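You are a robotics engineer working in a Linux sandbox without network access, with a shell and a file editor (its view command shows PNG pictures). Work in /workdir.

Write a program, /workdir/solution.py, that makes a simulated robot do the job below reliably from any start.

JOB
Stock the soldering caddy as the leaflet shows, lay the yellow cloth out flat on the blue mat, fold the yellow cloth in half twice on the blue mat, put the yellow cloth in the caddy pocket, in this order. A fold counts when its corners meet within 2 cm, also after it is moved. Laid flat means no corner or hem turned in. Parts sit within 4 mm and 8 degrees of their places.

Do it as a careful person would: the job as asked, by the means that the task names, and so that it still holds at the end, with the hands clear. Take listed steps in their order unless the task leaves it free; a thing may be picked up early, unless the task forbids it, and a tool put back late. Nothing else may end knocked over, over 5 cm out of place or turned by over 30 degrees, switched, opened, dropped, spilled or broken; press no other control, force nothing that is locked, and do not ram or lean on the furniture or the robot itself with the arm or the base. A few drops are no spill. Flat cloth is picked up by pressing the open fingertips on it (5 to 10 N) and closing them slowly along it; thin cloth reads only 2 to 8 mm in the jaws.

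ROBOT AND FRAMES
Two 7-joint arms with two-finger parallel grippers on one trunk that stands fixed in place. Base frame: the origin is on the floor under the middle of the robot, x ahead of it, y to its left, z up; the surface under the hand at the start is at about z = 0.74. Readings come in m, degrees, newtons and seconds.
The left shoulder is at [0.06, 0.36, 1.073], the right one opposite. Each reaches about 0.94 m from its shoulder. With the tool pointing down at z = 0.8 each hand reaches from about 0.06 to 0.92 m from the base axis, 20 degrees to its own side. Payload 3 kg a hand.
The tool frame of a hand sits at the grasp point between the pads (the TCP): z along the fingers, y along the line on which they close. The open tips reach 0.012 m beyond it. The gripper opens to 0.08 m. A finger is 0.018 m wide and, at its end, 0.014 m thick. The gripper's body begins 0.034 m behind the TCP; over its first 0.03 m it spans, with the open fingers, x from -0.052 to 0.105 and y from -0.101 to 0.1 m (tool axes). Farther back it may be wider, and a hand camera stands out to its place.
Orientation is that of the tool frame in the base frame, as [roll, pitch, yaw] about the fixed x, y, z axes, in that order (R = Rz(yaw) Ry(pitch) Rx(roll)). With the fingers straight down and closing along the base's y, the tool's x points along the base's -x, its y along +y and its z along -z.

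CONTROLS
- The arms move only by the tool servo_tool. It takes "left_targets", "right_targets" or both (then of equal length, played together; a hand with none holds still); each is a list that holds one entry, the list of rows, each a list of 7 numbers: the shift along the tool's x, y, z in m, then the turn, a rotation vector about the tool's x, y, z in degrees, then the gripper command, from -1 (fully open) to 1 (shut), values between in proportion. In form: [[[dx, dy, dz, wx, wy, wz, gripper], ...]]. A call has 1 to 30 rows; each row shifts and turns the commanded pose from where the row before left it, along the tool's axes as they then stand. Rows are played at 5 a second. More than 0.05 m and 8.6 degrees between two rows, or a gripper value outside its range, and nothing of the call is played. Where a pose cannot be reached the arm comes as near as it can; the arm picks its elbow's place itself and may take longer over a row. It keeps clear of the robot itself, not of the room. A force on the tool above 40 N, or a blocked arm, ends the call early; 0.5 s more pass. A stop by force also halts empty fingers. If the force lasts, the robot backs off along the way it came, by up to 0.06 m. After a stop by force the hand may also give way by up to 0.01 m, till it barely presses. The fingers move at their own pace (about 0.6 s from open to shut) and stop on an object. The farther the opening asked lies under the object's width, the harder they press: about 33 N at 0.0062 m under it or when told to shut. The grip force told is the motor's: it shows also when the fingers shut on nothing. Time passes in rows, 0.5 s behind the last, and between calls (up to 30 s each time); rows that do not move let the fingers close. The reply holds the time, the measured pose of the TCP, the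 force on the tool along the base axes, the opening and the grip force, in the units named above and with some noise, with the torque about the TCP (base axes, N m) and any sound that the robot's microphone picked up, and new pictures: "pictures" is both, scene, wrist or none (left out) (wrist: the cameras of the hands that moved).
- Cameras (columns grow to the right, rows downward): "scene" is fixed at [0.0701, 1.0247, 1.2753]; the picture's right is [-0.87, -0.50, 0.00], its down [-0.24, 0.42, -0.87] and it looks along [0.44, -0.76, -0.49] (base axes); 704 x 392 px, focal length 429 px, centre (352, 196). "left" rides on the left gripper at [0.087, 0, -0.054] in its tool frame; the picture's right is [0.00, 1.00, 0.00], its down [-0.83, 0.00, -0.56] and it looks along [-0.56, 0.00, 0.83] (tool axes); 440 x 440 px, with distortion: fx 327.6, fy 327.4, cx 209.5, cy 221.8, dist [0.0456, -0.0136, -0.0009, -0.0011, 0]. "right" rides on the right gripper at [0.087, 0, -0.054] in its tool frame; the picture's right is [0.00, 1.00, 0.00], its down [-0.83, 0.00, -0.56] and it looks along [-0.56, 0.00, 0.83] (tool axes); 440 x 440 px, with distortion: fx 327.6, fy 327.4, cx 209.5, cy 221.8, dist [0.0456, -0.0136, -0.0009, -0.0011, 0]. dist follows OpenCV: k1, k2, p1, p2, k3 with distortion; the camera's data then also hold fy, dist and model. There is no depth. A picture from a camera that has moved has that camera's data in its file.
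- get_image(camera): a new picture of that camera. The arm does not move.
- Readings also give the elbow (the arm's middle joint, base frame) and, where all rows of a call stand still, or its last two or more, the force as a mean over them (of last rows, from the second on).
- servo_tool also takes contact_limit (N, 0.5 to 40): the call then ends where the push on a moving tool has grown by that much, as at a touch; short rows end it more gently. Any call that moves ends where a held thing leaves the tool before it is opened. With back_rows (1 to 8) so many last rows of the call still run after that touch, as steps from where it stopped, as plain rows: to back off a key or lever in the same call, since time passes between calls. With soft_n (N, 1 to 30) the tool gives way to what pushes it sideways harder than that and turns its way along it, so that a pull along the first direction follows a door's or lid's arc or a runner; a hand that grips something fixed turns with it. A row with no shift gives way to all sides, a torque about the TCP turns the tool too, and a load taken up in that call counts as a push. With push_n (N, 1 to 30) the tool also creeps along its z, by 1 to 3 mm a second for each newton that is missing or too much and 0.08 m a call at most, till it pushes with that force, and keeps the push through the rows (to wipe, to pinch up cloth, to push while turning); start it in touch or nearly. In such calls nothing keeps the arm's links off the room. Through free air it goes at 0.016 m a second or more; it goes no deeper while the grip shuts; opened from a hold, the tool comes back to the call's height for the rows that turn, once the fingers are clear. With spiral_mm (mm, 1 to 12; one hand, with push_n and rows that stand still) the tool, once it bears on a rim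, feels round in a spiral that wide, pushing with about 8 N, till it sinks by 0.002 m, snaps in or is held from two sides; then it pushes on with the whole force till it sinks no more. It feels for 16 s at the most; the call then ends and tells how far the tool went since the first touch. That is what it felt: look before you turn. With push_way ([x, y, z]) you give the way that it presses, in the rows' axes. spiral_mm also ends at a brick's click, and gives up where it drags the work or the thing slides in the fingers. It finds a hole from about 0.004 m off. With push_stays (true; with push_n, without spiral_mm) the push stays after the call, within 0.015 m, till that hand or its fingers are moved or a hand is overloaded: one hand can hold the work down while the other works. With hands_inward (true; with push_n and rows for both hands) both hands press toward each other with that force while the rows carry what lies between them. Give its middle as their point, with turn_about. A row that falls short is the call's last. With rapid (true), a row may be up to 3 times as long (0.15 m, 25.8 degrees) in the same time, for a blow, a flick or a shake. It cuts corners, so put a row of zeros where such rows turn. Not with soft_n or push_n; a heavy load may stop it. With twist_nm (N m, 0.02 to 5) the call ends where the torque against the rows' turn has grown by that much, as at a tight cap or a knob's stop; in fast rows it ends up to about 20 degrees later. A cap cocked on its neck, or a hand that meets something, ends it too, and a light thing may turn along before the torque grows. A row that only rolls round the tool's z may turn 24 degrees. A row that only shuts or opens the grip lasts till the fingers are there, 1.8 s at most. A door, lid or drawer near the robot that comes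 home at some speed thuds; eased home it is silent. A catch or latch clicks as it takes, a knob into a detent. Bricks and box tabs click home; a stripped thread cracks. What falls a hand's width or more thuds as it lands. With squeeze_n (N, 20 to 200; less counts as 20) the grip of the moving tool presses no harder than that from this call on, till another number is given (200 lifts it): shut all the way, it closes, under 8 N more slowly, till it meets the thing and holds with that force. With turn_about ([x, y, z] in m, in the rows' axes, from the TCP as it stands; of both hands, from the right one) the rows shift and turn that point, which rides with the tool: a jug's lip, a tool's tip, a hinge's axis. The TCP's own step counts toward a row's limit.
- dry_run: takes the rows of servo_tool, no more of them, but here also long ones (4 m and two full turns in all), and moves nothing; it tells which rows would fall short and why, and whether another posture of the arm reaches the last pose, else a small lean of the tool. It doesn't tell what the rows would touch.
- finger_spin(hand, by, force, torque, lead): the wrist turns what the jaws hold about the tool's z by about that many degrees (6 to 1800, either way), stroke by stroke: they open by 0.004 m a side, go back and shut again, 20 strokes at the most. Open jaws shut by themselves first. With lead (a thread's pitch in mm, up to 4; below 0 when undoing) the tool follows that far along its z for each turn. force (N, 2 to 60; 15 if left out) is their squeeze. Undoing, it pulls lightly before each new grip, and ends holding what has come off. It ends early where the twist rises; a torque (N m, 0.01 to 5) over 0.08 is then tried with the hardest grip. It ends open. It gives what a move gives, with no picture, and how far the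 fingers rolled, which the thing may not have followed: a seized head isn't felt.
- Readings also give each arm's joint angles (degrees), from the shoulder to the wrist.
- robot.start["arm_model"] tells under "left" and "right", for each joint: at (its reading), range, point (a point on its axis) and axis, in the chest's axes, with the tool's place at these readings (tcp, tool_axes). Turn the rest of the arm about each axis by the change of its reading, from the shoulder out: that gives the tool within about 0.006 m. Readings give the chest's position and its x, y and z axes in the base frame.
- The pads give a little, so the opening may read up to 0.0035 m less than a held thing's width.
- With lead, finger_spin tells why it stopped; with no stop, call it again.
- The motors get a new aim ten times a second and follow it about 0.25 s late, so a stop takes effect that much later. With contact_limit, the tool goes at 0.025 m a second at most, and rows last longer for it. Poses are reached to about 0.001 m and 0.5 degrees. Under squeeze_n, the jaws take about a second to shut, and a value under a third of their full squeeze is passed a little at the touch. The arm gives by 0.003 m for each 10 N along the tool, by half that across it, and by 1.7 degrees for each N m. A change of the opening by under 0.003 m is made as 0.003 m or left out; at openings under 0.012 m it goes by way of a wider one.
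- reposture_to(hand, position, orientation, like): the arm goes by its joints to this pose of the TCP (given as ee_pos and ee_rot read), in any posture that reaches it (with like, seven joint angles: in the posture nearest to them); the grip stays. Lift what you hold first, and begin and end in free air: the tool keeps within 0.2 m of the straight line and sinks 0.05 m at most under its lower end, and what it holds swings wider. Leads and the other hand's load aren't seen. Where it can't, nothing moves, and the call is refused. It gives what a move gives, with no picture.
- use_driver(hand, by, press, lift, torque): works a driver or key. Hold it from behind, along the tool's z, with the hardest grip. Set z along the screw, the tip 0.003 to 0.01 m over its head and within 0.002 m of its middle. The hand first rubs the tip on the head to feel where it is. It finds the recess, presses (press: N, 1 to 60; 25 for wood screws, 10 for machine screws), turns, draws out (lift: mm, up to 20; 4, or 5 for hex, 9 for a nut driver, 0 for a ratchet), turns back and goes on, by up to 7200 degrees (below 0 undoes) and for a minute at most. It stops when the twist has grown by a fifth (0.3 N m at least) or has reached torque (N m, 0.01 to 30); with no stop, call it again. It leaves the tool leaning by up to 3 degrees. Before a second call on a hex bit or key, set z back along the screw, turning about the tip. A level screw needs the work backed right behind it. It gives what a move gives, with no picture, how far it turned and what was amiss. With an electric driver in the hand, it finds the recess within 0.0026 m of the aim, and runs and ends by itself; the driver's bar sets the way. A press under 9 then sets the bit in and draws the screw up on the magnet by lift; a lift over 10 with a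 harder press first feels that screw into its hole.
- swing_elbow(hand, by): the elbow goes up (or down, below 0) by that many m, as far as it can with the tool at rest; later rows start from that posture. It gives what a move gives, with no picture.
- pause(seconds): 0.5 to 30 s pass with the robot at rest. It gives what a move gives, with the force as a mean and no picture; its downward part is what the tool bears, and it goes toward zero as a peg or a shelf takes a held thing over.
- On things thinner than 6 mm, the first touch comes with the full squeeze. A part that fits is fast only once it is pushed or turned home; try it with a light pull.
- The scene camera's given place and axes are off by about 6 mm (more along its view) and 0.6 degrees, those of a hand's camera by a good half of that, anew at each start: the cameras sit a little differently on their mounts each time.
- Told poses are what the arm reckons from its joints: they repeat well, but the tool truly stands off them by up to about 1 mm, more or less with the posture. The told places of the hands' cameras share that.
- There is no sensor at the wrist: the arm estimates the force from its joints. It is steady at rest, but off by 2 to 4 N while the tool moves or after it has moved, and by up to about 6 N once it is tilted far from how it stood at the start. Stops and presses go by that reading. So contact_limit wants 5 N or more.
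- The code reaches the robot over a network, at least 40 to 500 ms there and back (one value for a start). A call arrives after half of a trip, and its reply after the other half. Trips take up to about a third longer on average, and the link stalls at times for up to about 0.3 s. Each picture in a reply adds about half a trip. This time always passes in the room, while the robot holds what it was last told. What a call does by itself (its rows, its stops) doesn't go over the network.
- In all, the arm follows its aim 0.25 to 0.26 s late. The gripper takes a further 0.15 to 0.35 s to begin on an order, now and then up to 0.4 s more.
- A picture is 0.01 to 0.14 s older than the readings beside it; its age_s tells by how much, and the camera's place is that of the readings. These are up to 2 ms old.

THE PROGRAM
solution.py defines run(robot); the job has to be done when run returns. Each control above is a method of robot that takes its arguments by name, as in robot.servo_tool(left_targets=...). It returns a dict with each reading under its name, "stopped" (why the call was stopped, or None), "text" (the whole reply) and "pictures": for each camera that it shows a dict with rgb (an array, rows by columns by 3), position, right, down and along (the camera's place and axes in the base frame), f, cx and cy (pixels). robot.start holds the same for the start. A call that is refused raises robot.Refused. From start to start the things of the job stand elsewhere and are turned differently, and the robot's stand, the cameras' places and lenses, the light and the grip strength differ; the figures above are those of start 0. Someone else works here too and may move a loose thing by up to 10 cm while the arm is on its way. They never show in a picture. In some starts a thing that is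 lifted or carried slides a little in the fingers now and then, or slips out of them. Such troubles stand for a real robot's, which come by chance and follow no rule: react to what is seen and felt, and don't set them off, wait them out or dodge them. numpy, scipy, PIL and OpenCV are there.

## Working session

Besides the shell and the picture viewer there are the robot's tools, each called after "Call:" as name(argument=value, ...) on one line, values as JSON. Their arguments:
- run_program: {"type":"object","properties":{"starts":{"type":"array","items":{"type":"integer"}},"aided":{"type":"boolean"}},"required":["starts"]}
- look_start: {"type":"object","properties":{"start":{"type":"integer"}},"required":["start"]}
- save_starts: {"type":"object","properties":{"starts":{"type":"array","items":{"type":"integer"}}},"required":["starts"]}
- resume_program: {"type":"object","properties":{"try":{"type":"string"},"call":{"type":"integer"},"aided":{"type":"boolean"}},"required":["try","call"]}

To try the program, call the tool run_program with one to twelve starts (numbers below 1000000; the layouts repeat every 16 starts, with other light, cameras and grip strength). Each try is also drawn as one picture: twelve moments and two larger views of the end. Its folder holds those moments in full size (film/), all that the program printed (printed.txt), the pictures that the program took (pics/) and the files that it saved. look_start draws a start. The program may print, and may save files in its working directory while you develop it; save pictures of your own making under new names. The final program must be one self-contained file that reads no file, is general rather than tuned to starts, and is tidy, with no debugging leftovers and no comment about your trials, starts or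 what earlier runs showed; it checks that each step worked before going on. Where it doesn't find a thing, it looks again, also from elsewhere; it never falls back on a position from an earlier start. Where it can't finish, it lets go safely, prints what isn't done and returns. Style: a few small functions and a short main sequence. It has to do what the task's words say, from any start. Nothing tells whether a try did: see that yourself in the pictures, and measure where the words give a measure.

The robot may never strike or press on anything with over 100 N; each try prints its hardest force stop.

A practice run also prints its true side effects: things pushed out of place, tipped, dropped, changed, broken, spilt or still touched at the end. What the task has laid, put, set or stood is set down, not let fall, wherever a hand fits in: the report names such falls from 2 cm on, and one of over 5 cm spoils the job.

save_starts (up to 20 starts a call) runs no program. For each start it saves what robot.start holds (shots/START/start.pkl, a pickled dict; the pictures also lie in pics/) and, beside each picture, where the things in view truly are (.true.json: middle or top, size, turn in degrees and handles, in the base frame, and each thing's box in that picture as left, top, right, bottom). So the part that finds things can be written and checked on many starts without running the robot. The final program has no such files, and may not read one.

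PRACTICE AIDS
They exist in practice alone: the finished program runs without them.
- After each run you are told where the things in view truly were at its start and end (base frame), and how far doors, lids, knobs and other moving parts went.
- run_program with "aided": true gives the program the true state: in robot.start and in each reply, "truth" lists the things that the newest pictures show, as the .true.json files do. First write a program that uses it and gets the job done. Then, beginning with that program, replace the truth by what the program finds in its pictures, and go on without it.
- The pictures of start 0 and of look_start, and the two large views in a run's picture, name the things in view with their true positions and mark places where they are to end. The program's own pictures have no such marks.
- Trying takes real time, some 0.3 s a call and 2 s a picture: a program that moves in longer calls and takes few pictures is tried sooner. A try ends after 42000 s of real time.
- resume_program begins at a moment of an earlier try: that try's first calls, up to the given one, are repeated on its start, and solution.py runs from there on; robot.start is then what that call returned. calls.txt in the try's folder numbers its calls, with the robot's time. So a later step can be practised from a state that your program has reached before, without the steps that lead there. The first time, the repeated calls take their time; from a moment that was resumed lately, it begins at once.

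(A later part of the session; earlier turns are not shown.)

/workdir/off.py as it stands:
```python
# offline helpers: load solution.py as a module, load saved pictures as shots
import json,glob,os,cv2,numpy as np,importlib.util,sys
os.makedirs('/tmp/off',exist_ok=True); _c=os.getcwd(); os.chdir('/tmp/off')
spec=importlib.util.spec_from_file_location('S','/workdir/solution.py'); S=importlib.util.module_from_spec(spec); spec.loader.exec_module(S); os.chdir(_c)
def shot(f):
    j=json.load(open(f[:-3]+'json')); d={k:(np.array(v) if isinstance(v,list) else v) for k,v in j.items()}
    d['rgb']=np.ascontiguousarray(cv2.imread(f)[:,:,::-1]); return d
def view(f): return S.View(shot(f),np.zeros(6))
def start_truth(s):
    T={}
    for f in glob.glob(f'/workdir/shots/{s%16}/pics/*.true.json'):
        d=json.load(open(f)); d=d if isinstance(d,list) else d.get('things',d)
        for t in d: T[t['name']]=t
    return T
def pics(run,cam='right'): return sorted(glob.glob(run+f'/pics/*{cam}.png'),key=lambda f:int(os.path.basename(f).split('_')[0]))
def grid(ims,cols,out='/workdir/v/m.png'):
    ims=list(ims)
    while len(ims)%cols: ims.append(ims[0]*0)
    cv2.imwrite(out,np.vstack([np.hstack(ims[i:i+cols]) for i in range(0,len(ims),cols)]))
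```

```bash
cd /workdir && cat src/e_shape.py src/f_cloth.py exp/e15.py exp/dbg.py
```

```text
# ---------------------------------------------------------------- the cloth: its shape

SIDE = 0.295
STEP = 0.002


class Shape:
    """The cloth's outline on the mat, counterclockwise in even steps, with its tips."""

    def __init__(self, points):
        ring = np.r_[points, points[:1]]
        along = np.r_[0, np.cumsum(norm(np.diff(ring, axis=0)))]
        ring = np.stack([np.interp(np.arange(0, along[-1], STEP), along, c) for c in ring.T], 1)
        area = cv2.contourArea(ring.astype(np.float32), oriented=True)
        self.ring = ndimage.gaussian_filter1d(ring if area > 0 else ring[::-1], 0.7, axis=0, mode="wrap")
        self.area, self.middle = abs(area), ring.mean(0)
        back, ahead = (np.roll(self.ring, k, 0) - self.ring for k in (12, -12))
        angle = (heading(back.T) - heading(ahead.T)) % 360
        self.tips = list(np.nonzero((angle == ndimage.minimum_filter1d(angle, 21, mode="wrap")) & (angle < 140))[0])

    def __getitem__(self, index):
        return self.ring[index % len(self.ring)]

    def between(self, i, j):
        return self[np.arange(i, j + np.sign(j - i), np.sign(j - i))]

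    def line(self, i, j):
        """A point of the outline between two indices, and the outward normal there."""
        points = self.between(min(i, j), max(i, j))
        half = len(points) // 2
        return points.mean(0), -across(unit(points[-half:].mean(0) - points[:half].mean(0)))

    def waviness(self, i, j):
        points = self.between(i, j)
        return abs((points - points[0]) @ across(unit(points[-1] - points[0]))).max()

    def corner(self, i):
        """Where the hems at a tip would meet, and how much (0 to 1) the tip looks like a flat corner."""
        (a, m), (b, n) = self.line(i - 28, i - 7), self.line(i + 7, i + 28)
        if abs(m @ n) > 0.8:
            return self[i], 0.0
        meet = np.linalg.solve([m, n], [a @ m, b @ n])
        missing = norm(self.between(i - 8, i + 8) - meet).min()
        wavy = sum(self.waviness(i + 2 * s, i + 55 * s) for s in (-1, 1))
        return meet, np.exp(-(m @ n / 0.33) ** 2 - (missing / 0.012) ** 2 - (wavy / 0.028) ** 2)

    def rectangle(self, u):
        """The corners near left, far left, far right and near right, u being the way from near to far."""
        ends = [int(np.argmax(self.ring @ (a * u + b * across(u)))) for a, b in ((-1, 1), (1, 1), (1, -1), (-1, -1))]
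        return np.array([self.corner(i)[0] for i in ends]), ends

    def is_flat(self, u):
        corners, ends = self.rectangle(u)
        sides = norm(corners - np.roll(corners, 1, 0))
        missing = [norm(self.ring - c).min() for c in corners]
        dents = [self.waviness(i, i + (j - i) % len(self.ring)) if i != j else 1 for i, j in zip(ends, np.roll(ends, 1))]
        log("  flat?", self.area / SIDE ** 2, sides, np.array(missing), np.array(dents))  #DEV
        return self.area > 0.945 * SIDE ** 2 and abs(sides - SIDE).max() < 0.022 and max(missing) < 0.01 and max(dents) < 0.018


def cloth_in(view):
    outlines, _ = cv2.findContours(yellow(view).astype(np.uint8), cv2.RETR_EXTERNAL, cv2.CHAIN_APPROX_NONE)
    points = view.on_level(max(outlines, key=cv2.contourArea)[:, 0], MAT + 0.002)[:, :2]
    return Shape(points)


def look_at_cloth(rig, bench):
    rig.lift(HANDS, 0.16)
    rig.go({"left": [(above(bench.corner + [0.14, 0.24], 0.3), tool(-60), 0.08)]})
    rig.go({"right": [(*camera_at(above(bench.corner + [0.075, -0.2], 0.47), 0, 10), 0.08)]})
    for hand in HANDS:
        rig.unwind(hand)
    view = rig.view("right")
    bench.note_obstacles(view)
    cl("state")  #DEV
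    return cloth_in(view)


# ---------------------------------------------------------------- the cloth: taking it and laying it

BITE, GAP, INSET = 0.045, 0.008, 0.015
THICK = 0.002


class Pinch:
    """A grip on the cloth's edge: one finger on the mat outside it, the other on the cloth."""

    def __init__(self, hand, point, normal, to_partner, layers=1):
        self.hand, self.point, self.normal, self.layers = hand, point, normal, layers
        inward = across(normal) * np.sign(across(normal) @ to_partner)
        self.yaw = heading(inward)
        lean = np.interp(norm(to_partner), [0.12, 0.21], [8 if hand == "left" else 22, 0])
        self.R = leaned(leaned(tool(self.yaw), inward, lean), -normal, 0.2 + 1.8 * layers)
        self.start = point - normal * (BITE - GAP) / 2

    def pose(self, xy, height, turned=0.0):
        return in_reach(self.hand, above(xy, height), turn(UP, turned) @ self.R)

    def margin(self, bench):
        """The least room that the reach, the leaflet, the board and the mat's edge leave to this grip."""
        p = above(self.start, 0.014)
        finger = self.point + self.normal * (GAP + 0.014)
        wrist = abs(nearest(self.yaw - easy_yaw(self.hand, p), 0))
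        return min(reach_left(self.hand, p, self.R) + 0.01, bench.room_for_hand(p, self.R), bench.room_for_finger(finger), (150 - wrist) / 1000)

    def stretch(self):
        """How far the arm is out beyond the folded postures in which a pressing hand chatters."""
        return norm(self.start - 0.21 * self.R[:2, 2] - SHOULDER[self.hand][:2]) - 0.47


def edge_grips(left, right, outward, layers):
    """Both hands' grips on the edge between two corners."""
    along = unit(left - right)
    normal = across(along) * np.sign(across(along) @ outward)
    left, right = left - along * INSET, right + along * INSET
    return [Pinch("left", left, normal, right - left, layers), Pinch("right", right, normal, left - right, layers)]


def pinch_up(rig, grips):
    """Presses the open fingers on the cloth's edge and shuts them slowly; tells whether all hands hold it."""
    hands, floor = [g.hand for g in grips], THICK * grips[0].layers
    for g in sorted(grips, key=lambda g: g.hand == "left"):
        if not rig.go({g.hand: [g.pose(g.start, 0.14) + (BITE + GAP,), g.pose(g.start, 0.06)]}):
            return False
    rig.move({g.hand: [g.pose(g.start, floor + z) for z in (0.04, 0.03, 0.024, 0.021)] for g in grips})
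    for attempt in range(3):
        wide = min(BITE + GAP, max(rig.width(hand) for hand in hands))
        openings = np.r_[[wide] * (2 if attempt else 5), np.arange(wide - 0.005, 0.013 + floor, -0.005), [0.012 + floor] * 2]
        shifts = (wide - np.r_[wide, wide, openings[:-2]]) / 2 * FOLLOW
        stop = rig.play({g.hand: [(rig.pose(g.hand)[0] - np.r_[g.normal, 0] * s, rig.pose(g.hand)[1], opening)
                                  for s, opening in zip(shifts, openings)] for g in grips}, push_n=7)
        if not stop or max(rig.width(hand) for hand in hands) < 0.026:
            break
    rig.play({hand: [(rig.pose(hand)[0] + UP * 0.001, rig.pose(hand)[1], 0)] * 4 for hand in hands}, pictures="wrist")
    say(rig, "pinched stretch %s" % np.round([g.stretch() for g in grips], 2), hands)  #DEV
    return all(rig.width(hand) > 0.0009 for hand in hands)


class Carry:
    """Both hands holding the cloth; they move as a pair, given by its middle and the heading from right to left."""

    def __init__(self, rig, grips):
        self.rig, self.grips = rig, grips
        left, right = (rig.pose(hand)[0][:2] for hand in HANDS)
        self.start, self.half, self.line = (left + right) / 2, norm(left - right) / 2, nearest(heading(left - right), 80)

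    def move(self, stages, speed, **options):
        return self.rig.move({g.hand: [g.pose(middle + toward(line) * self.half * side, height, line - self.line)
                                       for middle, height, line in stages] for g, side in zip(self.grips, (1, -1))}, speed, **options)

    def lay(self, middle, hem, way, length, laid, floor=0.0, drag=0.04):
        """Lifts the cloth clear and lays so much of its length along a way, the trailing hem ending at a place."""
        line, top = nearest(heading(way) + 90, 90, 180), floor + length + 0.012
        over, first = (self.start + middle) / 2, hem - way * (drag + 0.01)
        stages = [(self.start, 0.05, self.line), (over, top * 0.75, self.line)]
        stages += [(over + (first - over) * s, top + 0.035, self.line + (line - self.line) * s) for s in (0.2, 0.4, 0.6, 0.8, 1)]
        self.move(stages + [(first, top + 0.012, line)] * 3, 0.18, pictures="wrist")
        self.move([(first + way * 0.04, top - 0.008, line), (hem + way * (laid + 0.025), top - laid - 0.01, line)], 0.12, pictures="wrist")
        say(self.rig, "laid")  #DEV
        return line


def let_go(rig, grips, way, flipped):
    """Opens the fingers so that the hem between them unrolls along the way."""
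    hands = [g.hand for g in grips]
    say(rig, "let go flipped %s way %s" % (flipped, way.round(2)), hands)  #DEV
    if flipped:
        steps = [(0, 0, 0.03), (0, 0, 0.03)] + [(s, 0, 0.03) for s in np.arange(0.014, BITE + 0.03, 0.012)]
    else:
        opening = np.linspace(0.02, BITE + GAP, 6)
        steps = [(s / 2, 0, w) for s, w in zip(np.r_[0, 0, opening], np.r_[opening, opening[-1], opening[-1]])]
    steps += [(steps[-1][0], up, steps[-1][2]) for up in (0.02, 0.05)]
    rig.play({h: [(rig.pose(h)[0] + np.r_[way * s, up], rig.pose(h)[1], opening) for s, up, opening in steps] for h in hands}, pictures="wrist")


def drop(rig, grips):
    """Opens the hands after a pinch that failed."""
    log("  PINCH FAILED")  #DEV
    rig.play({g.hand: [(rig.pose(g.hand)[0] + UP * up, rig.pose(g.hand)[1], 0.03) for up in (0.003, 0.004, 0.005, 0.02, 0.05)] for g in grips})


def corners_of(middle, u, deep, wide):
    """Near left, far left, far right and near right."""
    return np.array([middle + u * deep / 2 * a + across(u) * wide / 2 * b for a, b in ((-1, 1), (1, 1), (1, -1), (-1, -1))])


def best_place(bench, deep, wide, headings, side, layers):
    """Where, and turned how, both hands can lay a piece of this size and then take it by a side (1: far, 0: left)."""
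    def room(middle, u):
        corners = corners_of(middle, u, deep, wide)
        grips = edge_grips(corners[side], corners[side + 1], corners[side] - middle, layers)
        laying = [reach_left(HANDS[i // 2], above(corner, 0.03)) + 0.05 for i, corner in enumerate(corners)]
        return min(bench.room_for_cloth(corners), *laying, *(min(g.margin(bench), g.stretch() / 2 + 0.02) for g in grips))
    places = [(bench.corner + [x, y], toward(a)) for x in np.arange(0.14, 0.3, 0.0125) for y in np.arange(-0.24, -0.09, 0.0125) for a in headings]
    best = max(places, key=lambda place: room(*place))
    log("  place", best[0] - bench.corner, heading(best[1]), room(*best))  #DEV
    return best


# ---------------------------------------------------------------- the cloth: laying it flat

def sweep(rig, bench, shape, tried):
    """Lifts the cloth by a tip with one hand and draws it out, so that a corner of it trails."""
    grips = []
    for i, hand, side in itertools.product(shape.tips or [0], HANDS, (1, -1)):
        out = shape.line(i - 15, i + 15)[1]
        grip = Pinch(hand, shape[i] - out * 0.004, out, across(out) * side)
        worth = shape.corner(i)[1] + 8 * norm(shape[i] - shape.middle) - sum(norm(shape[i] - p) < 0.06 for p in tried)
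        worth -= abs(nearest(grip.yaw - easy_yaw(hand, above(shape[i], 0)), 0)) / 1000
        grips.append((worth + 30 * min(grip.margin(bench), 0) + 5 * min(grip.stretch(), 0), grip))
    grip = max(grips, key=lambda pair: pair[0])[1]
    hand, end, way = grip.hand, bench.corner + [0.075, -0.13], toward(170)
    log("  sweep", hand, grip.point)  #DEV
    if hand == "left":
        rig.go({"right": [(above(bench.corner + [0.16, -0.5], 0.36), tool(0))]})
    if not pinch_up(rig, [grip]):
        drop(rig, [grip])
        return [grip.point]
    R = tool(nearest(grip.yaw + heading(way) - heading(grip.normal), easy_yaw(hand, above(end, 0)), 180))
    rig.go({hand: [(above(grip.start, 0.06), None), in_reach(hand, above(shape.middle, 0.27), grip.R), in_reach(hand, above(end - way * 0.27, 0.35), R)]})
    rig.move({hand: [in_reach(hand, above(end - way * s, z), R) for s, z in ((0.23, 0.3), (0.15, 0.19), (0.03, 0.045), (0, 0.026))]})
    let_go(rig, [grip], way, False)
    return [end + way * BITE / 2]


def spread_choices(shape):
    """Pairs of places on the outline to lift the cloth by, each with its worth; the first is a corner."""
    looks = {i: shape.corner(i)[1] for i in shape.tips}
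    for i, s in itertools.product(shape.tips, (-1, 1)):
        first = shape.line(i + 2 * s, i + 14 * s)
        for k in range(60, 200):
            j = i + k * s
            length, other = norm(shape[j] - shape[i]), looks.get(j % len(shape.ring))
            if other is not None and -0.04 < length - SIDE < 0.02:
                worth = looks[i] + other + (0.2 + looks[i] * other) * np.exp(-((length - SIDE + 0.005) / 0.02) ** 2)
                yield worth - 8 * shape.waviness(i, j), True, first, shape.line(j - 14 * s, j - 2 * s)
            elif k % 4 == 0 and 0.14 < length < 0.28 and shape.waviness(j - 14, j + 14) < 0.008:
                worth = 1.5 * looks[i] - 2 * abs(length - 0.22) - 10 * shape.waviness(j - 14, j + 14)
                yield worth - 5 * shape.waviness(i, j), False, first, shape.line(j - 9, j + 9)


def plan_spread(shape, bench, tried):
    """The best two grips that the hands can take, whether they span a whole side, and the hand at the corner."""
    plans = []
    for (worth, whole, *places), hands in itertools.product(spread_choices(shape), (HANDS, HANDS[::-1])):
        apart = places[0][0] - places[1][0]
        grips = sorted((Pinch(h, *place, apart * s) for h, place, s in zip(hands, places, (-1, 1))), key=lambda g: g.hand)
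        span = grips[0].start - grips[1].start
        line, turned = nearest(heading(span), 80), max(abs(g.normal @ unit(span)) for g in grips)
        if 10 < line < 160 and norm(span) > 0.125 + 0.08 * turned:
            worth -= abs(line - 90) / 400 + sum(0.2 * (norm(g.point - p) < 0.05) for g in grips for p in tried)
            plans.append((worth + 3 * sum(min(g.stretch(), 0) for g in grips), whole, grips, hands[0]))
    return next((plan for plan in sorted(plans, key=lambda plan: -plan[0]) if min(g.margin(bench) for g in plan[2]) > 0), None)


def spread(rig, shape, place, whole, grips, lead):
    """Lifts the cloth with both hands till it hangs free and lays it down from far to near."""
    if not pinch_up(rig, grips):
        drop(rig, grips)
        return [g.point for g in grips]
    carry, (middle, u) = Carry(rig, grips), place
    if whole:
        carry.half = max(carry.half, min(carry.half + 0.008, SIDE / 2 - INSET - 0.003))
    aside = 0 if whole else (SIDE / 2 - INSET - carry.half - 0.02) * (1 if lead == "left" else -1)
    length = SIDE - BITE + (0 if whole else 0.025)
    end = middle - u * (SIDE / 2 - BITE) + across(u) * aside
    line = carry.lay(shape.middle, end + u * length, -u, length, length - 0.045)
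    carry.move([(end, 0.019, line)], 0.1)
    let_go(rig, grips, -u, grips[HANDS.index(lead)].normal @ across(toward(carry.line)) < 0)
    return [rig.pose(hand)[0][:2] for hand in HANDS]


def lay_flat(rig, bench):
    """Works the cloth open step by step; gives its shape once it lies flat where it can be folded."""
    tried, place = [], None
    for attempt in range(TRIES):
        shape = look_at_cloth(rig, bench)
        place = place or best_place(bench, SIDE, SIDE, range(0, 21, 4), 1, 1)
        if shape.is_flat(place[1]):
            return shape, place[1]
        plan = plan_spread(shape, bench, tried) if shape.area > 0.3 * SIDE ** 2 else None
        if plan: log("  plan", plan[0], plan[1], plan[3], np.array([g.point for g in plan[2]]))  #DEV
        tried = spread(rig, shape, place, *plan[1:]) if plan and plan[0] > -0.4 else sweep(rig, bench, shape, tried)


# ---------------------------------------------------------------- the cloth: folding it

def corner_below(rig, hand, way, outward):
    """The corner of the cloth's lower half that a hand is about to reach."""
    view, p = rig.view(hand), rig.pose(hand)[0][:2]
    shape = cloth_in(view)
    near = (norm(shape.ring - p) < 0.13) & ((shape.ring - p) @ way > 0.02)
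    return shape.ring[np.argmax(np.where(near, shape.ring @ (way + outward), -9))]


def fold(rig, shape, grips, place, flipped):
    """Lifts the cloth by an edge, lays its lower half one way and the held half back onto it."""
    if not pinch_up(rig, grips):
        return drop(rig, grips)
    carry, (middle, u), stack = Carry(rig, grips), place, 2 * THICK * grips[0].layers
    way = -u if flipped else u
    crease, radius = middle - way * SIDE / 4, SIDE / 2 - BITE
    line = carry.lay(shape.middle, middle + way * SIDE / 4, -way, SIDE - BITE, SIDE / 2 - 0.005)
    carry.move([(crease + way * radius * np.sin(a), 0.012 + stack + radius * np.cos(a), line) for a in np.radians([0, 15, 30, 45])], 0.12)
    corners = [corner_below(rig, hand, way, toward(line) * side) for hand, side in zip(HANDS, (1, -1))]
    log("  below", middle + way * SIDE / 4, np.array(corners)); cl("  true")  #DEV
    end, line = np.mean(corners, 0) - way * (0.034 if flipped else 0.028), nearest(heading(corners[0] - corners[1]), line)
    carry.move([(end - way * 0.012, 0.055 + stack, line), (end, 0.032 + stack, line), (end, 0.016 + stack, line)], 0.08, pictures="wrist")
    let_go(rig, grips, way, flipped)
    return True


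def into_pocket(rig, bench, shape, grips):
    if not pinch_up(rig, grips):
        return drop(rig, grips)
    carry, way, length = Carry(rig, grips), np.array([-1.0, 0.0]), SIDE / 2 - BITE
    hem = bench.pocket + [SIDE / 4 - 0.008, -0.008]
    line = carry.lay(shape.middle, hem, way, length, length - 0.04, floor=0.02, drag=0.015)
    carry.move([(hem + way * length, 0.04, line)], 0.08, pictures="wrist")
    steps = [(0, 0, 0.03), (0, 0, 0.03), (0.012, 0, 0.03), (0.024, 0.003, 0.03), (0.036, 0.007, 0.03), (0.046, 0.02, 0.03), (0.046, 0.05, 0.03)]
    rig.play({h: [(rig.pose(h)[0] + np.r_[way * s, up], rig.pose(h)[1], opening) for s, up, opening in steps] for h in HANDS}, pictures="wrist")
    return True
FOLLOW=[0,1,.5,0,1,.5][VAR%6]; FLIP1=VAR%2==0; FLIP2=START%2==0; TRIES=8
BOARDS=[(.40,-.08),(.35,.02),(.35,.07),(.30,-.08),(.25,-.03),(.30,-.08),(.35,-.13),(.30,-.08),(.25,-.03),(.30,-.08),(.30,-.13),(.35,-.03),(.30,-.08),(.35,-.08),(.30,-.08),(.25,-.08)]
def gaps(tag):
    c=np.array(TRUTH['yellow cloth']['own_corners']); log(tag,'gaps',np.sort([norm(c[i]-c[j]) for i in range(4) for j in range(i)]).round(3))
def run(robot):
    rig=Rig(robot); bench=Bench(np.array(BOARDS[START%16])+[.185,.25]); log('FOLLOW',FOLLOW,'FLIP',FLIP1,FLIP2)
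    rig.go({h:[(np.maximum(rig.pose(h)[0],[0,-9,1.05]),None)] for h in HANDS})
    flat=lay_flat(rig,bench)
    if not flat: return log('NOT FLAT')
    shape,u=flat; log('FLAT',rig.now['t'])
    (nl,fl,fr,nr),_=shape.rectangle(u); place=best_place(bench,SIDE/2,SIDE,(-35,-30,-25),0,2)
    if not fold(rig,shape,edge_grips(fl,fr,u,1),place,FLIP1): return
    shape=look_at_cloth(rig,bench); gaps('ONCE'); u=place[1]
    (nl,fl,fr,nr),_=shape.rectangle(u); log(shape.rectangle(u)[0]); place=best_place(bench,SIDE/2,SIDE/2,(0,10),1,4)
    if not fold(rig,shape,edge_grips(nl,fl,across(u),2),place,FLIP2): return
    shape=look_at_cloth(rig,bench); gaps('TWICE'); u=place[1]
    (nl,fl,fr,nr),_=shape.rectangle(u); log(shape.rectangle(u)[0])
    if not into_pocket(rig,bench,shape,edge_grips(fl,fr,u,4)): return
    rig.lift(HANDS,.16); rig.go({"left": [(above(bench.corner + [0.14, 0.44], 0.3), tool(-60), 0.08)]})
    rig.go({'right':[camera_at(above(bench.pocket-[.1,0],.35),0,15)]}); rig.view('right'); gaps('POCKET'); cl('end')
import time as _time, os as _os
_T0=_time.time()
_LOG=open('log.txt','w')
try: START=int(_os.getcwd().split('start')[-1])
except Exception: START=0
VAR=START//16
TRUTH={}
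def log(*a):
    print(*[np.round(x,4).tolist() if isinstance(x,(np.ndarray,np.floating,float)) else x for x in a],file=_LOG,flush=True)
def note_truth(reply):
    for t in reply.get('truth') or []: TRUTH[t['name']]=t
def say(rig, tag, hands=HANDS):
    n=rig.now
    log(tag, 't',n['t'], 'real %.0f'%(_time.time()-_T0), *[f"| {h[0]} {n[h+'_ee_pos']} F {n[h+'_ft_force']} w {n[h+'_grip_width']}" for h in hands])
def cl(tag):
    c=TRUTH.get('yellow cloth')
    if c: log(tag,c['own_corners'],'open',c['lies_open'],'top',c['top_z'],{k:v for k,v in c.items() if k not in ('name','centre','corners','own_corners','lies_open','top_z','box')} or '')
```

```bash
cd /workdir && cat seq.py && ./seq.py 021 170 10 && grep -c "PINCH FAILED" runs/021_*/log.txt && grep -h "^state" runs/021_start{95,114,155,183}/log.txt | sed 's/.*open/open/' | cut -c1-30 | tr '\n' ' '
```

```text
#!/usr/bin/env python3
# rectified overhead pictures (camera higher than 1.15) of each start of a run, one row per start
from off import *
rows=[];Z=int(sys.argv[2]) if len(sys.argv)>2 else 200
for run in sorted(glob.glob('runs/'+sys.argv[1]+'*'),key=lambda r:(int(r.split('start')[1])//16,int(r.split('start')[1]))):
    s=int(run.split('start')[1]); b=np.array(start_truth(s)['caddy board']['centre'][:2])-[.185,.25]; ims=[]
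    gx,gy=np.meshgrid(np.linspace(.44,-.03,Z),np.linspace(.03,-.44,Z),indexing='ij'); P=np.stack([gx+b[0],gy+b[1],gx*0+.742],-1)
    for f in pics(run)[1:]:
        v=view(f)
        if v.at[2]>1.15 and v.R[2,2]<-.85 and abs(v.at[1]-b[1]+.2)<.04:
            m=v.pixels(P).astype(np.float32); im=cv2.remap(cv2.GaussianBlur(v.rgb[:,:,::-1],(0,0),.6),m[...,0],m[...,1],cv2.INTER_LINEAR)
            cv2.putText(im,f'{s}:'+os.path.basename(f)[:3],(3,12),0,.4,(0,0,255),1); ims.append(im)
    rows.append(ims[int(sys.argv[4]) if len(sys.argv)>4 else 0:])
n=min(max(map(len,rows)),int(sys.argv[3]) if len(sys.argv)>3 else 9)
cv2.imwrite('v/m.png',np.vstack([np.hstack((r+[np.zeros((Z,Z,3),np.uint8)]*n)[:n]) for r in rows]))
runs/021_start0/log.txt:7
runs/021_start114/log.txt:0
runs/021_start136/log.txt:6
runs/021_start155/log.txt:3
runs/021_start173/log.txt:4
runs/021_start183/log.txt:4
runs/021_start19/log.txt:1
runs/021_start36/log.txt:7
runs/021_start54/log.txt:4
runs/021_start74/log.txt:7
runs/021_start95/log.txt:0
runs/021_start97/log.txt:7
open 0.31 top 0.792  open 0.37 top 0.794  open 0.35 top 0.784  open 0.62 top 0.769  open 0.67 top 0.773  open 0.66 top 0.767  open 0.98 top 0.751  open 0.49 top 0.768  open 0.34 top 0.786  open 0.29 top 0.793  open 0.34 top 0.792  open 0.47 top 0.794  open 0.83 top 0.764  open 0.99 top 0.754  open 0.55 top 0.764  open 0.32 top 0.768  open 0.2 top 0.815  open 0.26 top 0.795  open 0.31 top 0.781  open 0.31 top 0.781  open 0.34 top 0.789  open 0.34 top 0.789  open 0.32 top 0.787  open 0.34 top 0.782  open 0.25 top 0.8  open 0.32 top 0.797  open 0.32 top 0.785  open 0.32 top 0.785  open 0.32 top 0.785  open 0.32 top 0.785  open 0.36 top 0.787  open 0.36 top 0.787  
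```

View /workdir/v/m.png

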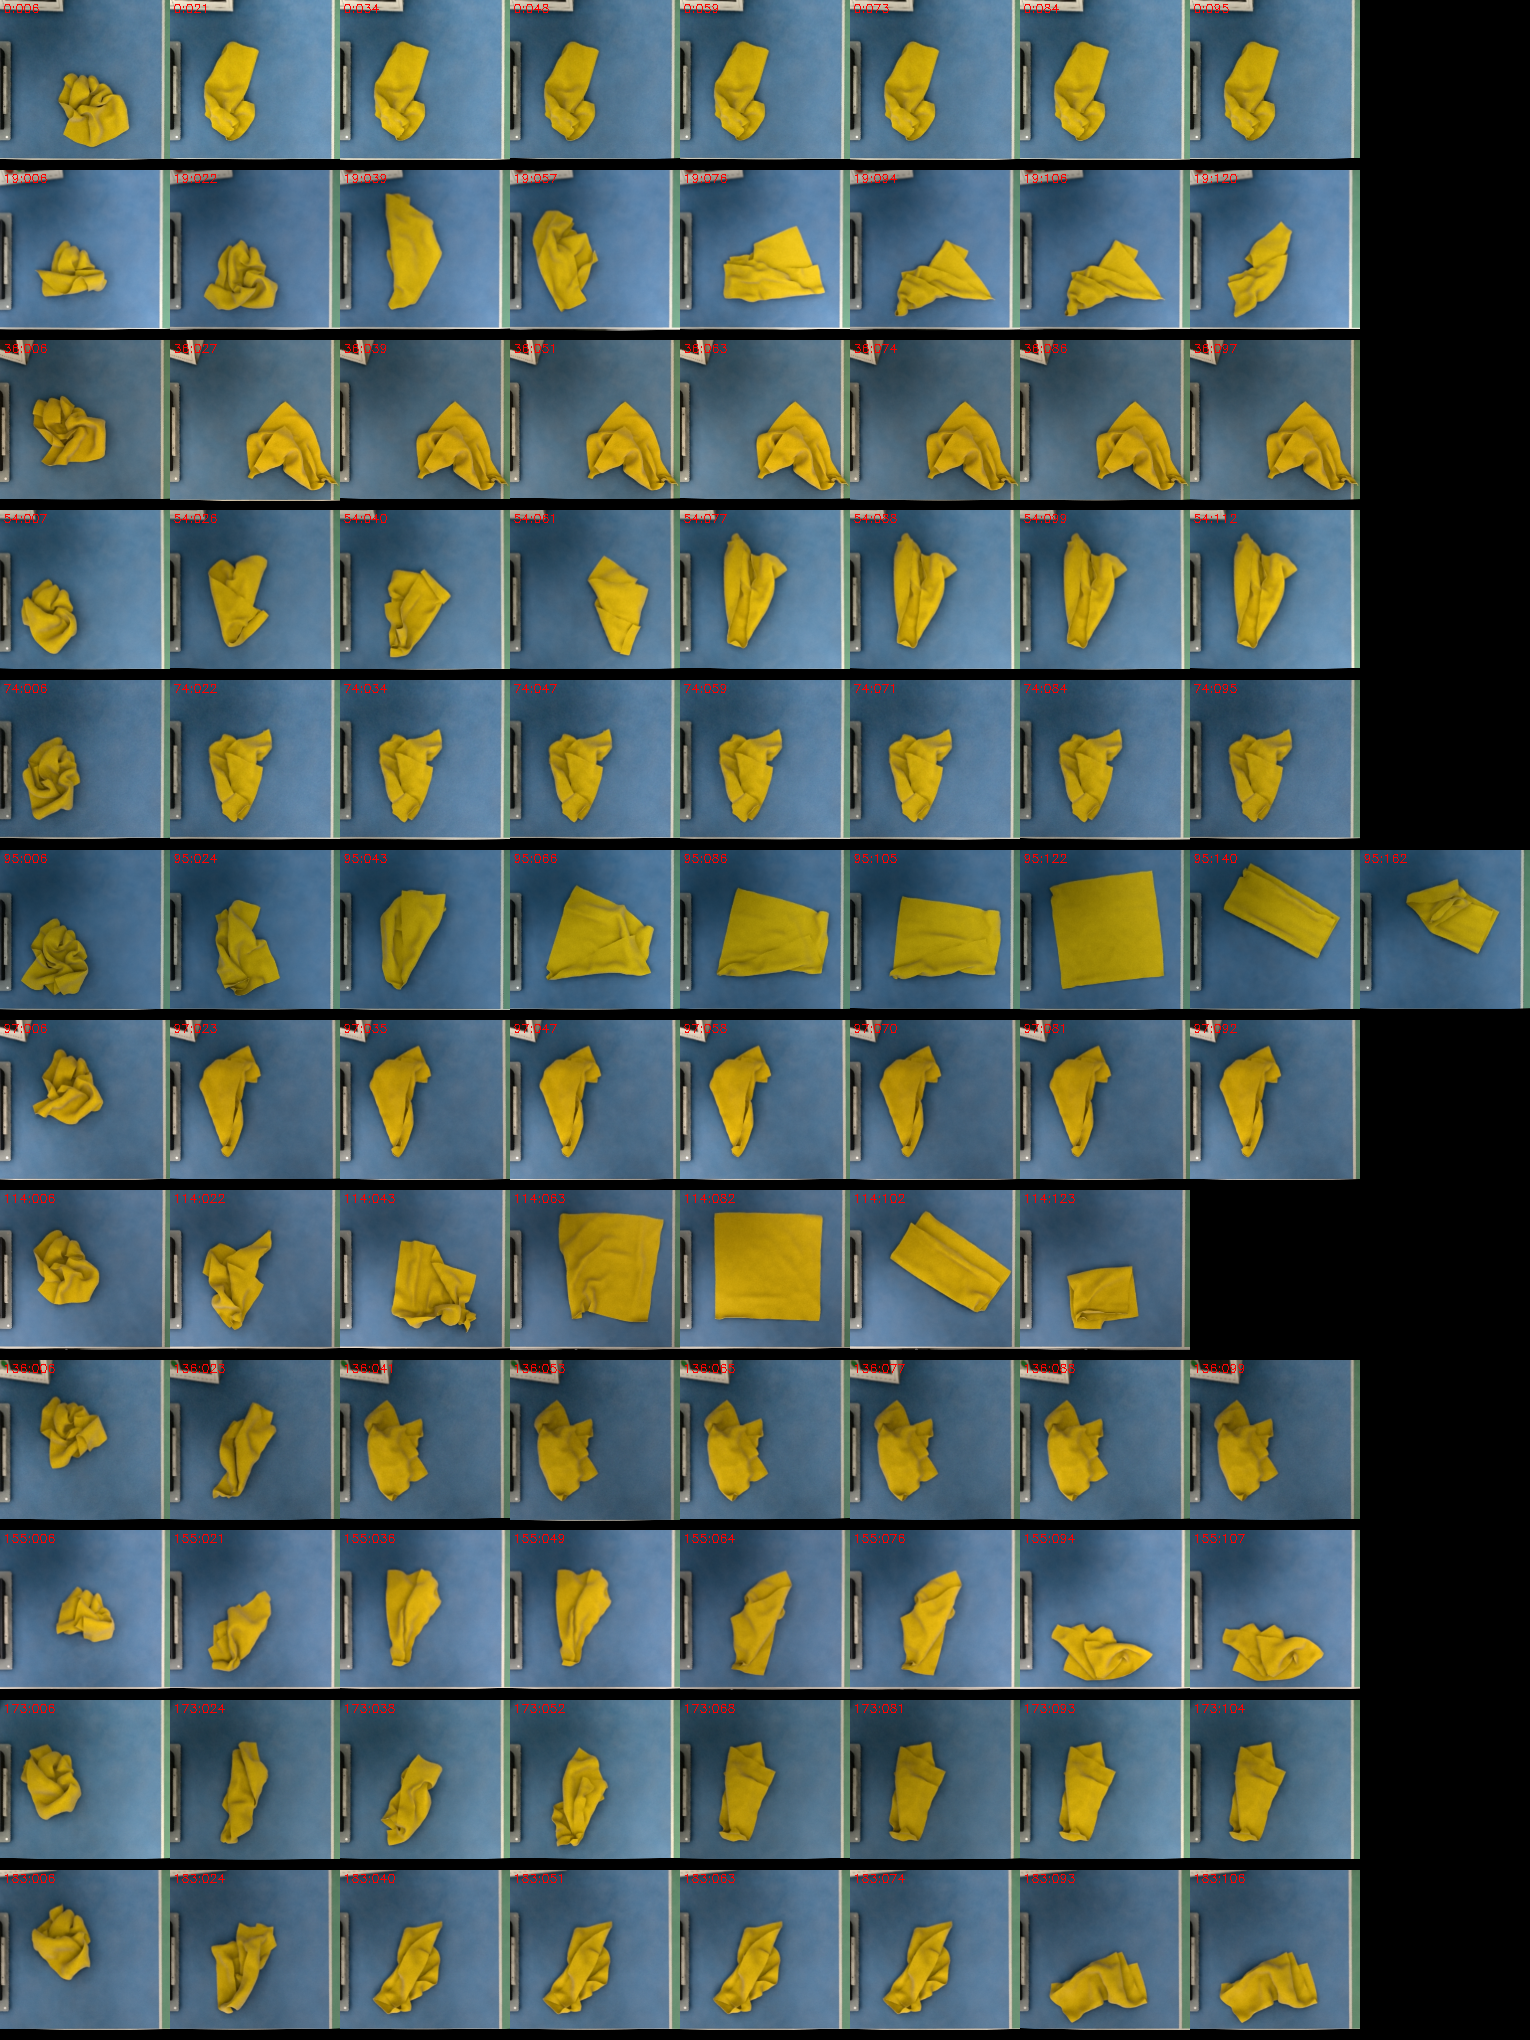

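```bash
cd /workdir && for d in runs/021_start95 runs/021_start114; do echo == $d; sed -n '/^FLAT/,$p' $d/log.txt | cut -c1-230; done; cat top.py m.py | head -50
```

```text
== runs/021_start95
FLAT 284.8
  place [0.2275, -0.215] -30.0 0.0254
pinched stretch [0.26 0.09] t 300.8 real 1349 | l [0.5651, -0.1602, 0.7525] F [-1.7, -0.8, 5.5] w 0.0033 | r [0.6036, -0.4059, 0.7534] F [-1.2, -2.2, 6.5] w 0.0034
laid t 309.7 real 1401 | l [0.4581, -0.1402, 0.8506] F [0.2, -1.5, 0.8] w 0.0032 | r [0.3335, -0.3551, 0.8493] F [1.3, 0.3, 1.3] w 0.0034
  below [0.5414, -0.3319] [[0.6369, -0.2062], [0.4906, -0.4572]]
  true [[0.652, -0.216, 0.75], [0.555, -0.18, 0.829], [0.414, -0.406, 0.833], [0.506, -0.465, 0.741]] open 0.55 top 0.835 
let go flipped False way [ 0.87 -0.5 ] t 315.7 real 1451 | l [0.6015, -0.2105, 0.76] F [0.0, -0.2, 0.3] w 0.0032 | r [0.4781, -0.4246, 0.7634] F [-1.5, 2.0, 11.2] w 0.0034
state [[0.652, -0.215, 0.75], [0.638, -0.202, 0.751], [0.505, -0.444, 0.753], [0.506, -0.465, 0.741]] open 0.49 top 0.768 
ONCE gaps [0.019, 0.024, 0.272, 0.276, 0.29, 0.294]
[[0.5285, -0.1382], [0.6572, -0.2146], [0.5022, -0.4646], [0.3912, -0.4013]]
  place [0.2525, -0.2025] 10.0 0.0586
  SHORT 337.5 {'left': [-0.003, 0.005, 0.082, 0.416, 0.257, -0.792]}
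pinched stretch [0.2  0.19] t 345.8 real 1586 | l [0.5278, -0.1716, 0.7539] F [-0.5, -0.4, 5.9] w 0.0029 | r [0.6265, -0.2278, 0.7553] F [1.1, 1.2, 6.3] w 0.0065
laid t 351.7 real 1629 | l [0.5095, -0.217, 0.9281] F [-1.1, -0.7, -0.8] w 0.0029 | r [0.5977, -0.2863, 0.9428] F [0.0, 0.3, 0.2] w 0.0019
  below [0.5751, -0.2697] [[0.5967, -0.3087], [0.5717, -0.3254]]
  true [[0.579, -0.294, 0.929], [0.57, -0.286, 0.929], [0.521, -0.413, 0.754], [0.522, -0.435, 0.741]] open 0.29 top 0.932 
let go flipped False way [0.98 0.17] t 357.2 real 1663 | l [0.5069, -0.22, 0.9218] F [-1.1, -0.2, 0.2] w 0.0029 | r [0.5734, -0.2975, 0.9242] F [0.7, -0.8, -0.6] w 0.0019
  unwind left [67.8, -32.1, -35.1, 149.5, -21.1, 59.4, -11.9] [2.1, -29.7, 28.0, 149.8, 15.7, 57.9, -41.5]
  unwind right [-124.7, 39.3, 145.8, 136.5, -16.2, 86.8, 31.5] [11.7, -31.2, 0.5, 137.1, 2.0, 83.8, 11.8]
state [[0.551, -0.322, 0.769], [0.482, -0.246, 0.778], [0.525, -0.413, 0.755], [0.522, -0.435, 0.741]] open 0.34 top 0.786 
TWICE gaps [0.026, 0.096, 0.103, 0.12, 0.174, 0.197]
[[0.4617, -0.2488], [0.5624, -0.1609], [0.6054, -0.3102], [0.4029, -0.3756]]
pinched stretch [0.25 0.1 ] t 393.4 real 1771 | l [0.5402, -0.1841, 0.7538] F [1.5, 1.4, 3.1] w 0.0032 | r [0.5734, -0.2984, 0.7563] F [-0.2, 1.6, 5.1] w 0.0037
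laid t 400.7 real 1826 | l [0.4134, 0.0931, 0.8026] F [1.2, -1.0, -0.1] w 0.0032 | r [0.4123, -0.0268, 0.8021] F [-0.1, -1.0, -0.3] w 0.0037
POCKET gaps [0.022, 0.155, 0.188, 0.203, 0.213, 0.235]
end [[0.334, -0.021, 0.755], [0.467, 0.059, 0.755], [0.523, -0.12, 0.753], [0.543, -0.129, 0.755]] open 0.27 top 0.796 
== runs/021_start114
FLAT 159.2
  place [0.1775, -0.215] -35.0 0.0269
pinched stretch [0.28 0.18] t 173.9 real 912 | l [0.6905, -0.0091, 0.7533] F [-2.5, 1.4, 6.9] w 0.0024 | r [0.682, -0.2784, 0.7534] F [0.5, 2.1, 6.4] w 0.0024
laid t 181.7 real 956 | l [0.5283, 0.0181, 0.849] F [0.2, -1.4, -0.1] w 0.0024 | r [0.3744, -0.2017, 0.8491] F [-0.3, 1.3, 0.8] w 0.0024
  below [0.5879, -0.1873] [[0.6938, -0.0827], [0.5263, -0.3132]]
  true [[0.56, -0.342, 0.741], [0.446, -0.259, 0.816], [0.611, -0.022, 0.816], [0.726, -0.105, 0.741]] open 0.63 top 0.83 
let go flipped False way [ 0.82 -0.57] t 187.6 real 997 | l [0.6668, -0.0733, 0.7608] F [0.1, -0.2, -1.3] w 0.0024 | r [0.5091, -0.289, 0.764] F [-1.8, 4.6, 11.0] w 0.0024
state [[0.56, -0.342, 0.741], [0.523, -0.308, 0.745], [0.686, -0.068, 0.742], [0.726, -0.105, 0.741]] open 0.55 top 0.764 
ONCE gaps [0.05, 0.054, 0.287, 0.289, 0.29, 0.302]
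[[0.6044, -0.0073], [0.7356, -0.1109], [0.5625, -0.3479], [0.4448, -0.2641]]
  place [0.215, -0.2025] 10.0 0.0936
pinched stretch [0.18 0.27] t 219.2 real 1121 | l [0.5943, -0.0469, 0.7549] F [0.1, -0.6, 5.7] w 0.0038 | r [0.6982, -0.1258, 0.7551] F [-0.7, 1.8, 3.9] w 0.0024
laid t 227.4 real 1187 | l [0.6459, -0.0524, 0.8499] F [-1.7, 0.4, 0.3] w 0.0035 | r [0.6695, -0.1788, 0.8504] F [-1.3, 2.1, -0.8] w 0.0024
  below [0.4924, -0.1453] [[0.4569, -0.0413], [0.4686, -0.2154]]
  true [[0.436, -0.224, 0.741], [0.405, -0.122, 0.742], [0.561, -0.155, 0.826], [0.578, -0.202, 0.818]] open 0.38 top 0.835 
let go flipped True way [-0.98 -0.17] t 232.8 real 1238 | l [0.4914, -0.0589, 0.7658] F [-1.9, -1.1, 5.2] w 0.0035 | r [0.5003, -0.1881, 0.7638] F [-0.4, 3.1, -0.5] w 0.0024
  SHORT 241.4 {'left': [0.002, -0.001, 0.002, 0.124, 0.186, -0.2]}
  unwind right [-33.6, -10.0, 55.7, 112.5, 11.9, 82.9, 19.0] [29.8, -5.4, -3.8, 112.8, 4.0, 81.9, 25.6]
state [[0.436, -0.224, 0.741], [0.402, -0.12, 0.741], [0.438, -0.164, 0.747], [0.442, -0.192, 0.76]] open 0.32 top 0.768 
TWICE gaps [0.031, 0.038, 0.057, 0.06, 0.085, 0.109]
[[0.4061, -0.0508], [0.552, -0.0339], [0.5779, -0.2094], [0.4386, -0.2278]]
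pinched stretch [0.16 0.07] t 263.9 real 1364 | l [0.519, -0.0572, 0.7597] F [-1.3, -0.8, 10.7] w 0.0056 | r [0.5398, -0.1948, 0.7565] F [1.3, 0.0, 5.8] w 0.0035
laid t 270.3 real 1423 | l [0.5126, 0.2529, 0.8023] F [-0.9, -0.3, -0.4] w 0.0038 | r [0.513, 0.1134, 0.8016] F [-0.6, 0.2, -0.7] w 0.0028
POCKET gaps [0.048, 0.053, 0.058, 0.071, 0.088, 0.119]
end [[0.613, 0.105, 0.756], [0.576, 0.218, 0.755], [0.593, 0.173, 0.755], [0.561, 0.131, 0.755]] open 0.32 top 0.783 
#!/usr/bin/env python3
# top halves of wrist pictures: top.py RUN from to cols scale
from off import *
run=sorted(glob.glob('runs/'+sys.argv[1]+'*'))[0]; a,b,cols,sc=int(sys.argv[2]),int(sys.argv[3]),int(sys.argv[4]),float(sys.argv[5]); ims=[]
for f in sorted(glob.glob(run+'/pics/*t.png')):
    n=os.path.basename(f)
    if a<=int(n[:3])<=b:
        im=cv2.resize(cv2.imread(f)[::-1,::-1][:300],None,fx=sc,fy=sc,interpolation=cv2.INTER_AREA); cv2.putText(im,n[:-4],(3,im.shape[0]-5),0,.45,(0,255,255),1); ims.append(im)
grid(ims,cols)
#!/usr/bin/env python3
# montage: m.py RUNPREFIX [from to] [cols] [scale] [filter]
import sys,glob,cv2,numpy as np,os
run=sorted(glob.glob('runs/'+sys.argv[1]+'*'))[0]
a=int(sys.argv[2]) if len(sys.argv)>2 else 1; b=int(sys.argv[3]) if len(sys.argv)>3 else 9999
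cols=int(sys.argv[4]) if len(sys.argv)>4 else 4; sc=float(sys.argv[5]) if len(sys.argv)>5 else .8
flt=sys.argv[6] if len(sys.argv)>6 else ''
ims=[]
for f in sorted(glob.glob(run+'/pics/*.png'),key=lambda f:(int(os.path.basename(f).split('_')[0]),f)):
    n=os.path.basename(f); k=int(n.split('_')[0])
    if not a<=k<=b or flt not in n: continue
    im=cv2.imread(f)
    if 'scene' in n:
        h=int(im.shape[0]*440/im.shape[1]); im=np.vstack([cv2.resize(im,(440,h),interpolation=cv2.INTER_AREA),np.zeros((440-h,440,3),np.uint8)])
    else: im=im[::-1,::-1]
    im=cv2.resize(im,None,fx=sc,fy=sc,interpolation=cv2.INTER_AREA if sc<1 else cv2.INTER_CUBIC)
    cv2.putText(im,n[:-4],(3,im.shape[0]-5),0,.45,(0,255,255),1); ims.append(im)
while len(ims)%cols: ims.append(ims[0]*0)
cv2.imwrite('v/m.png',np.vstack([np.hstack(ims[i:i+cols]) for i in range(0,len(ims),cols)]))
```

```bash
cd /workdir && ./m.py 021_start114 82 124 6 0.58 t.png
```

```text
(no output)
```

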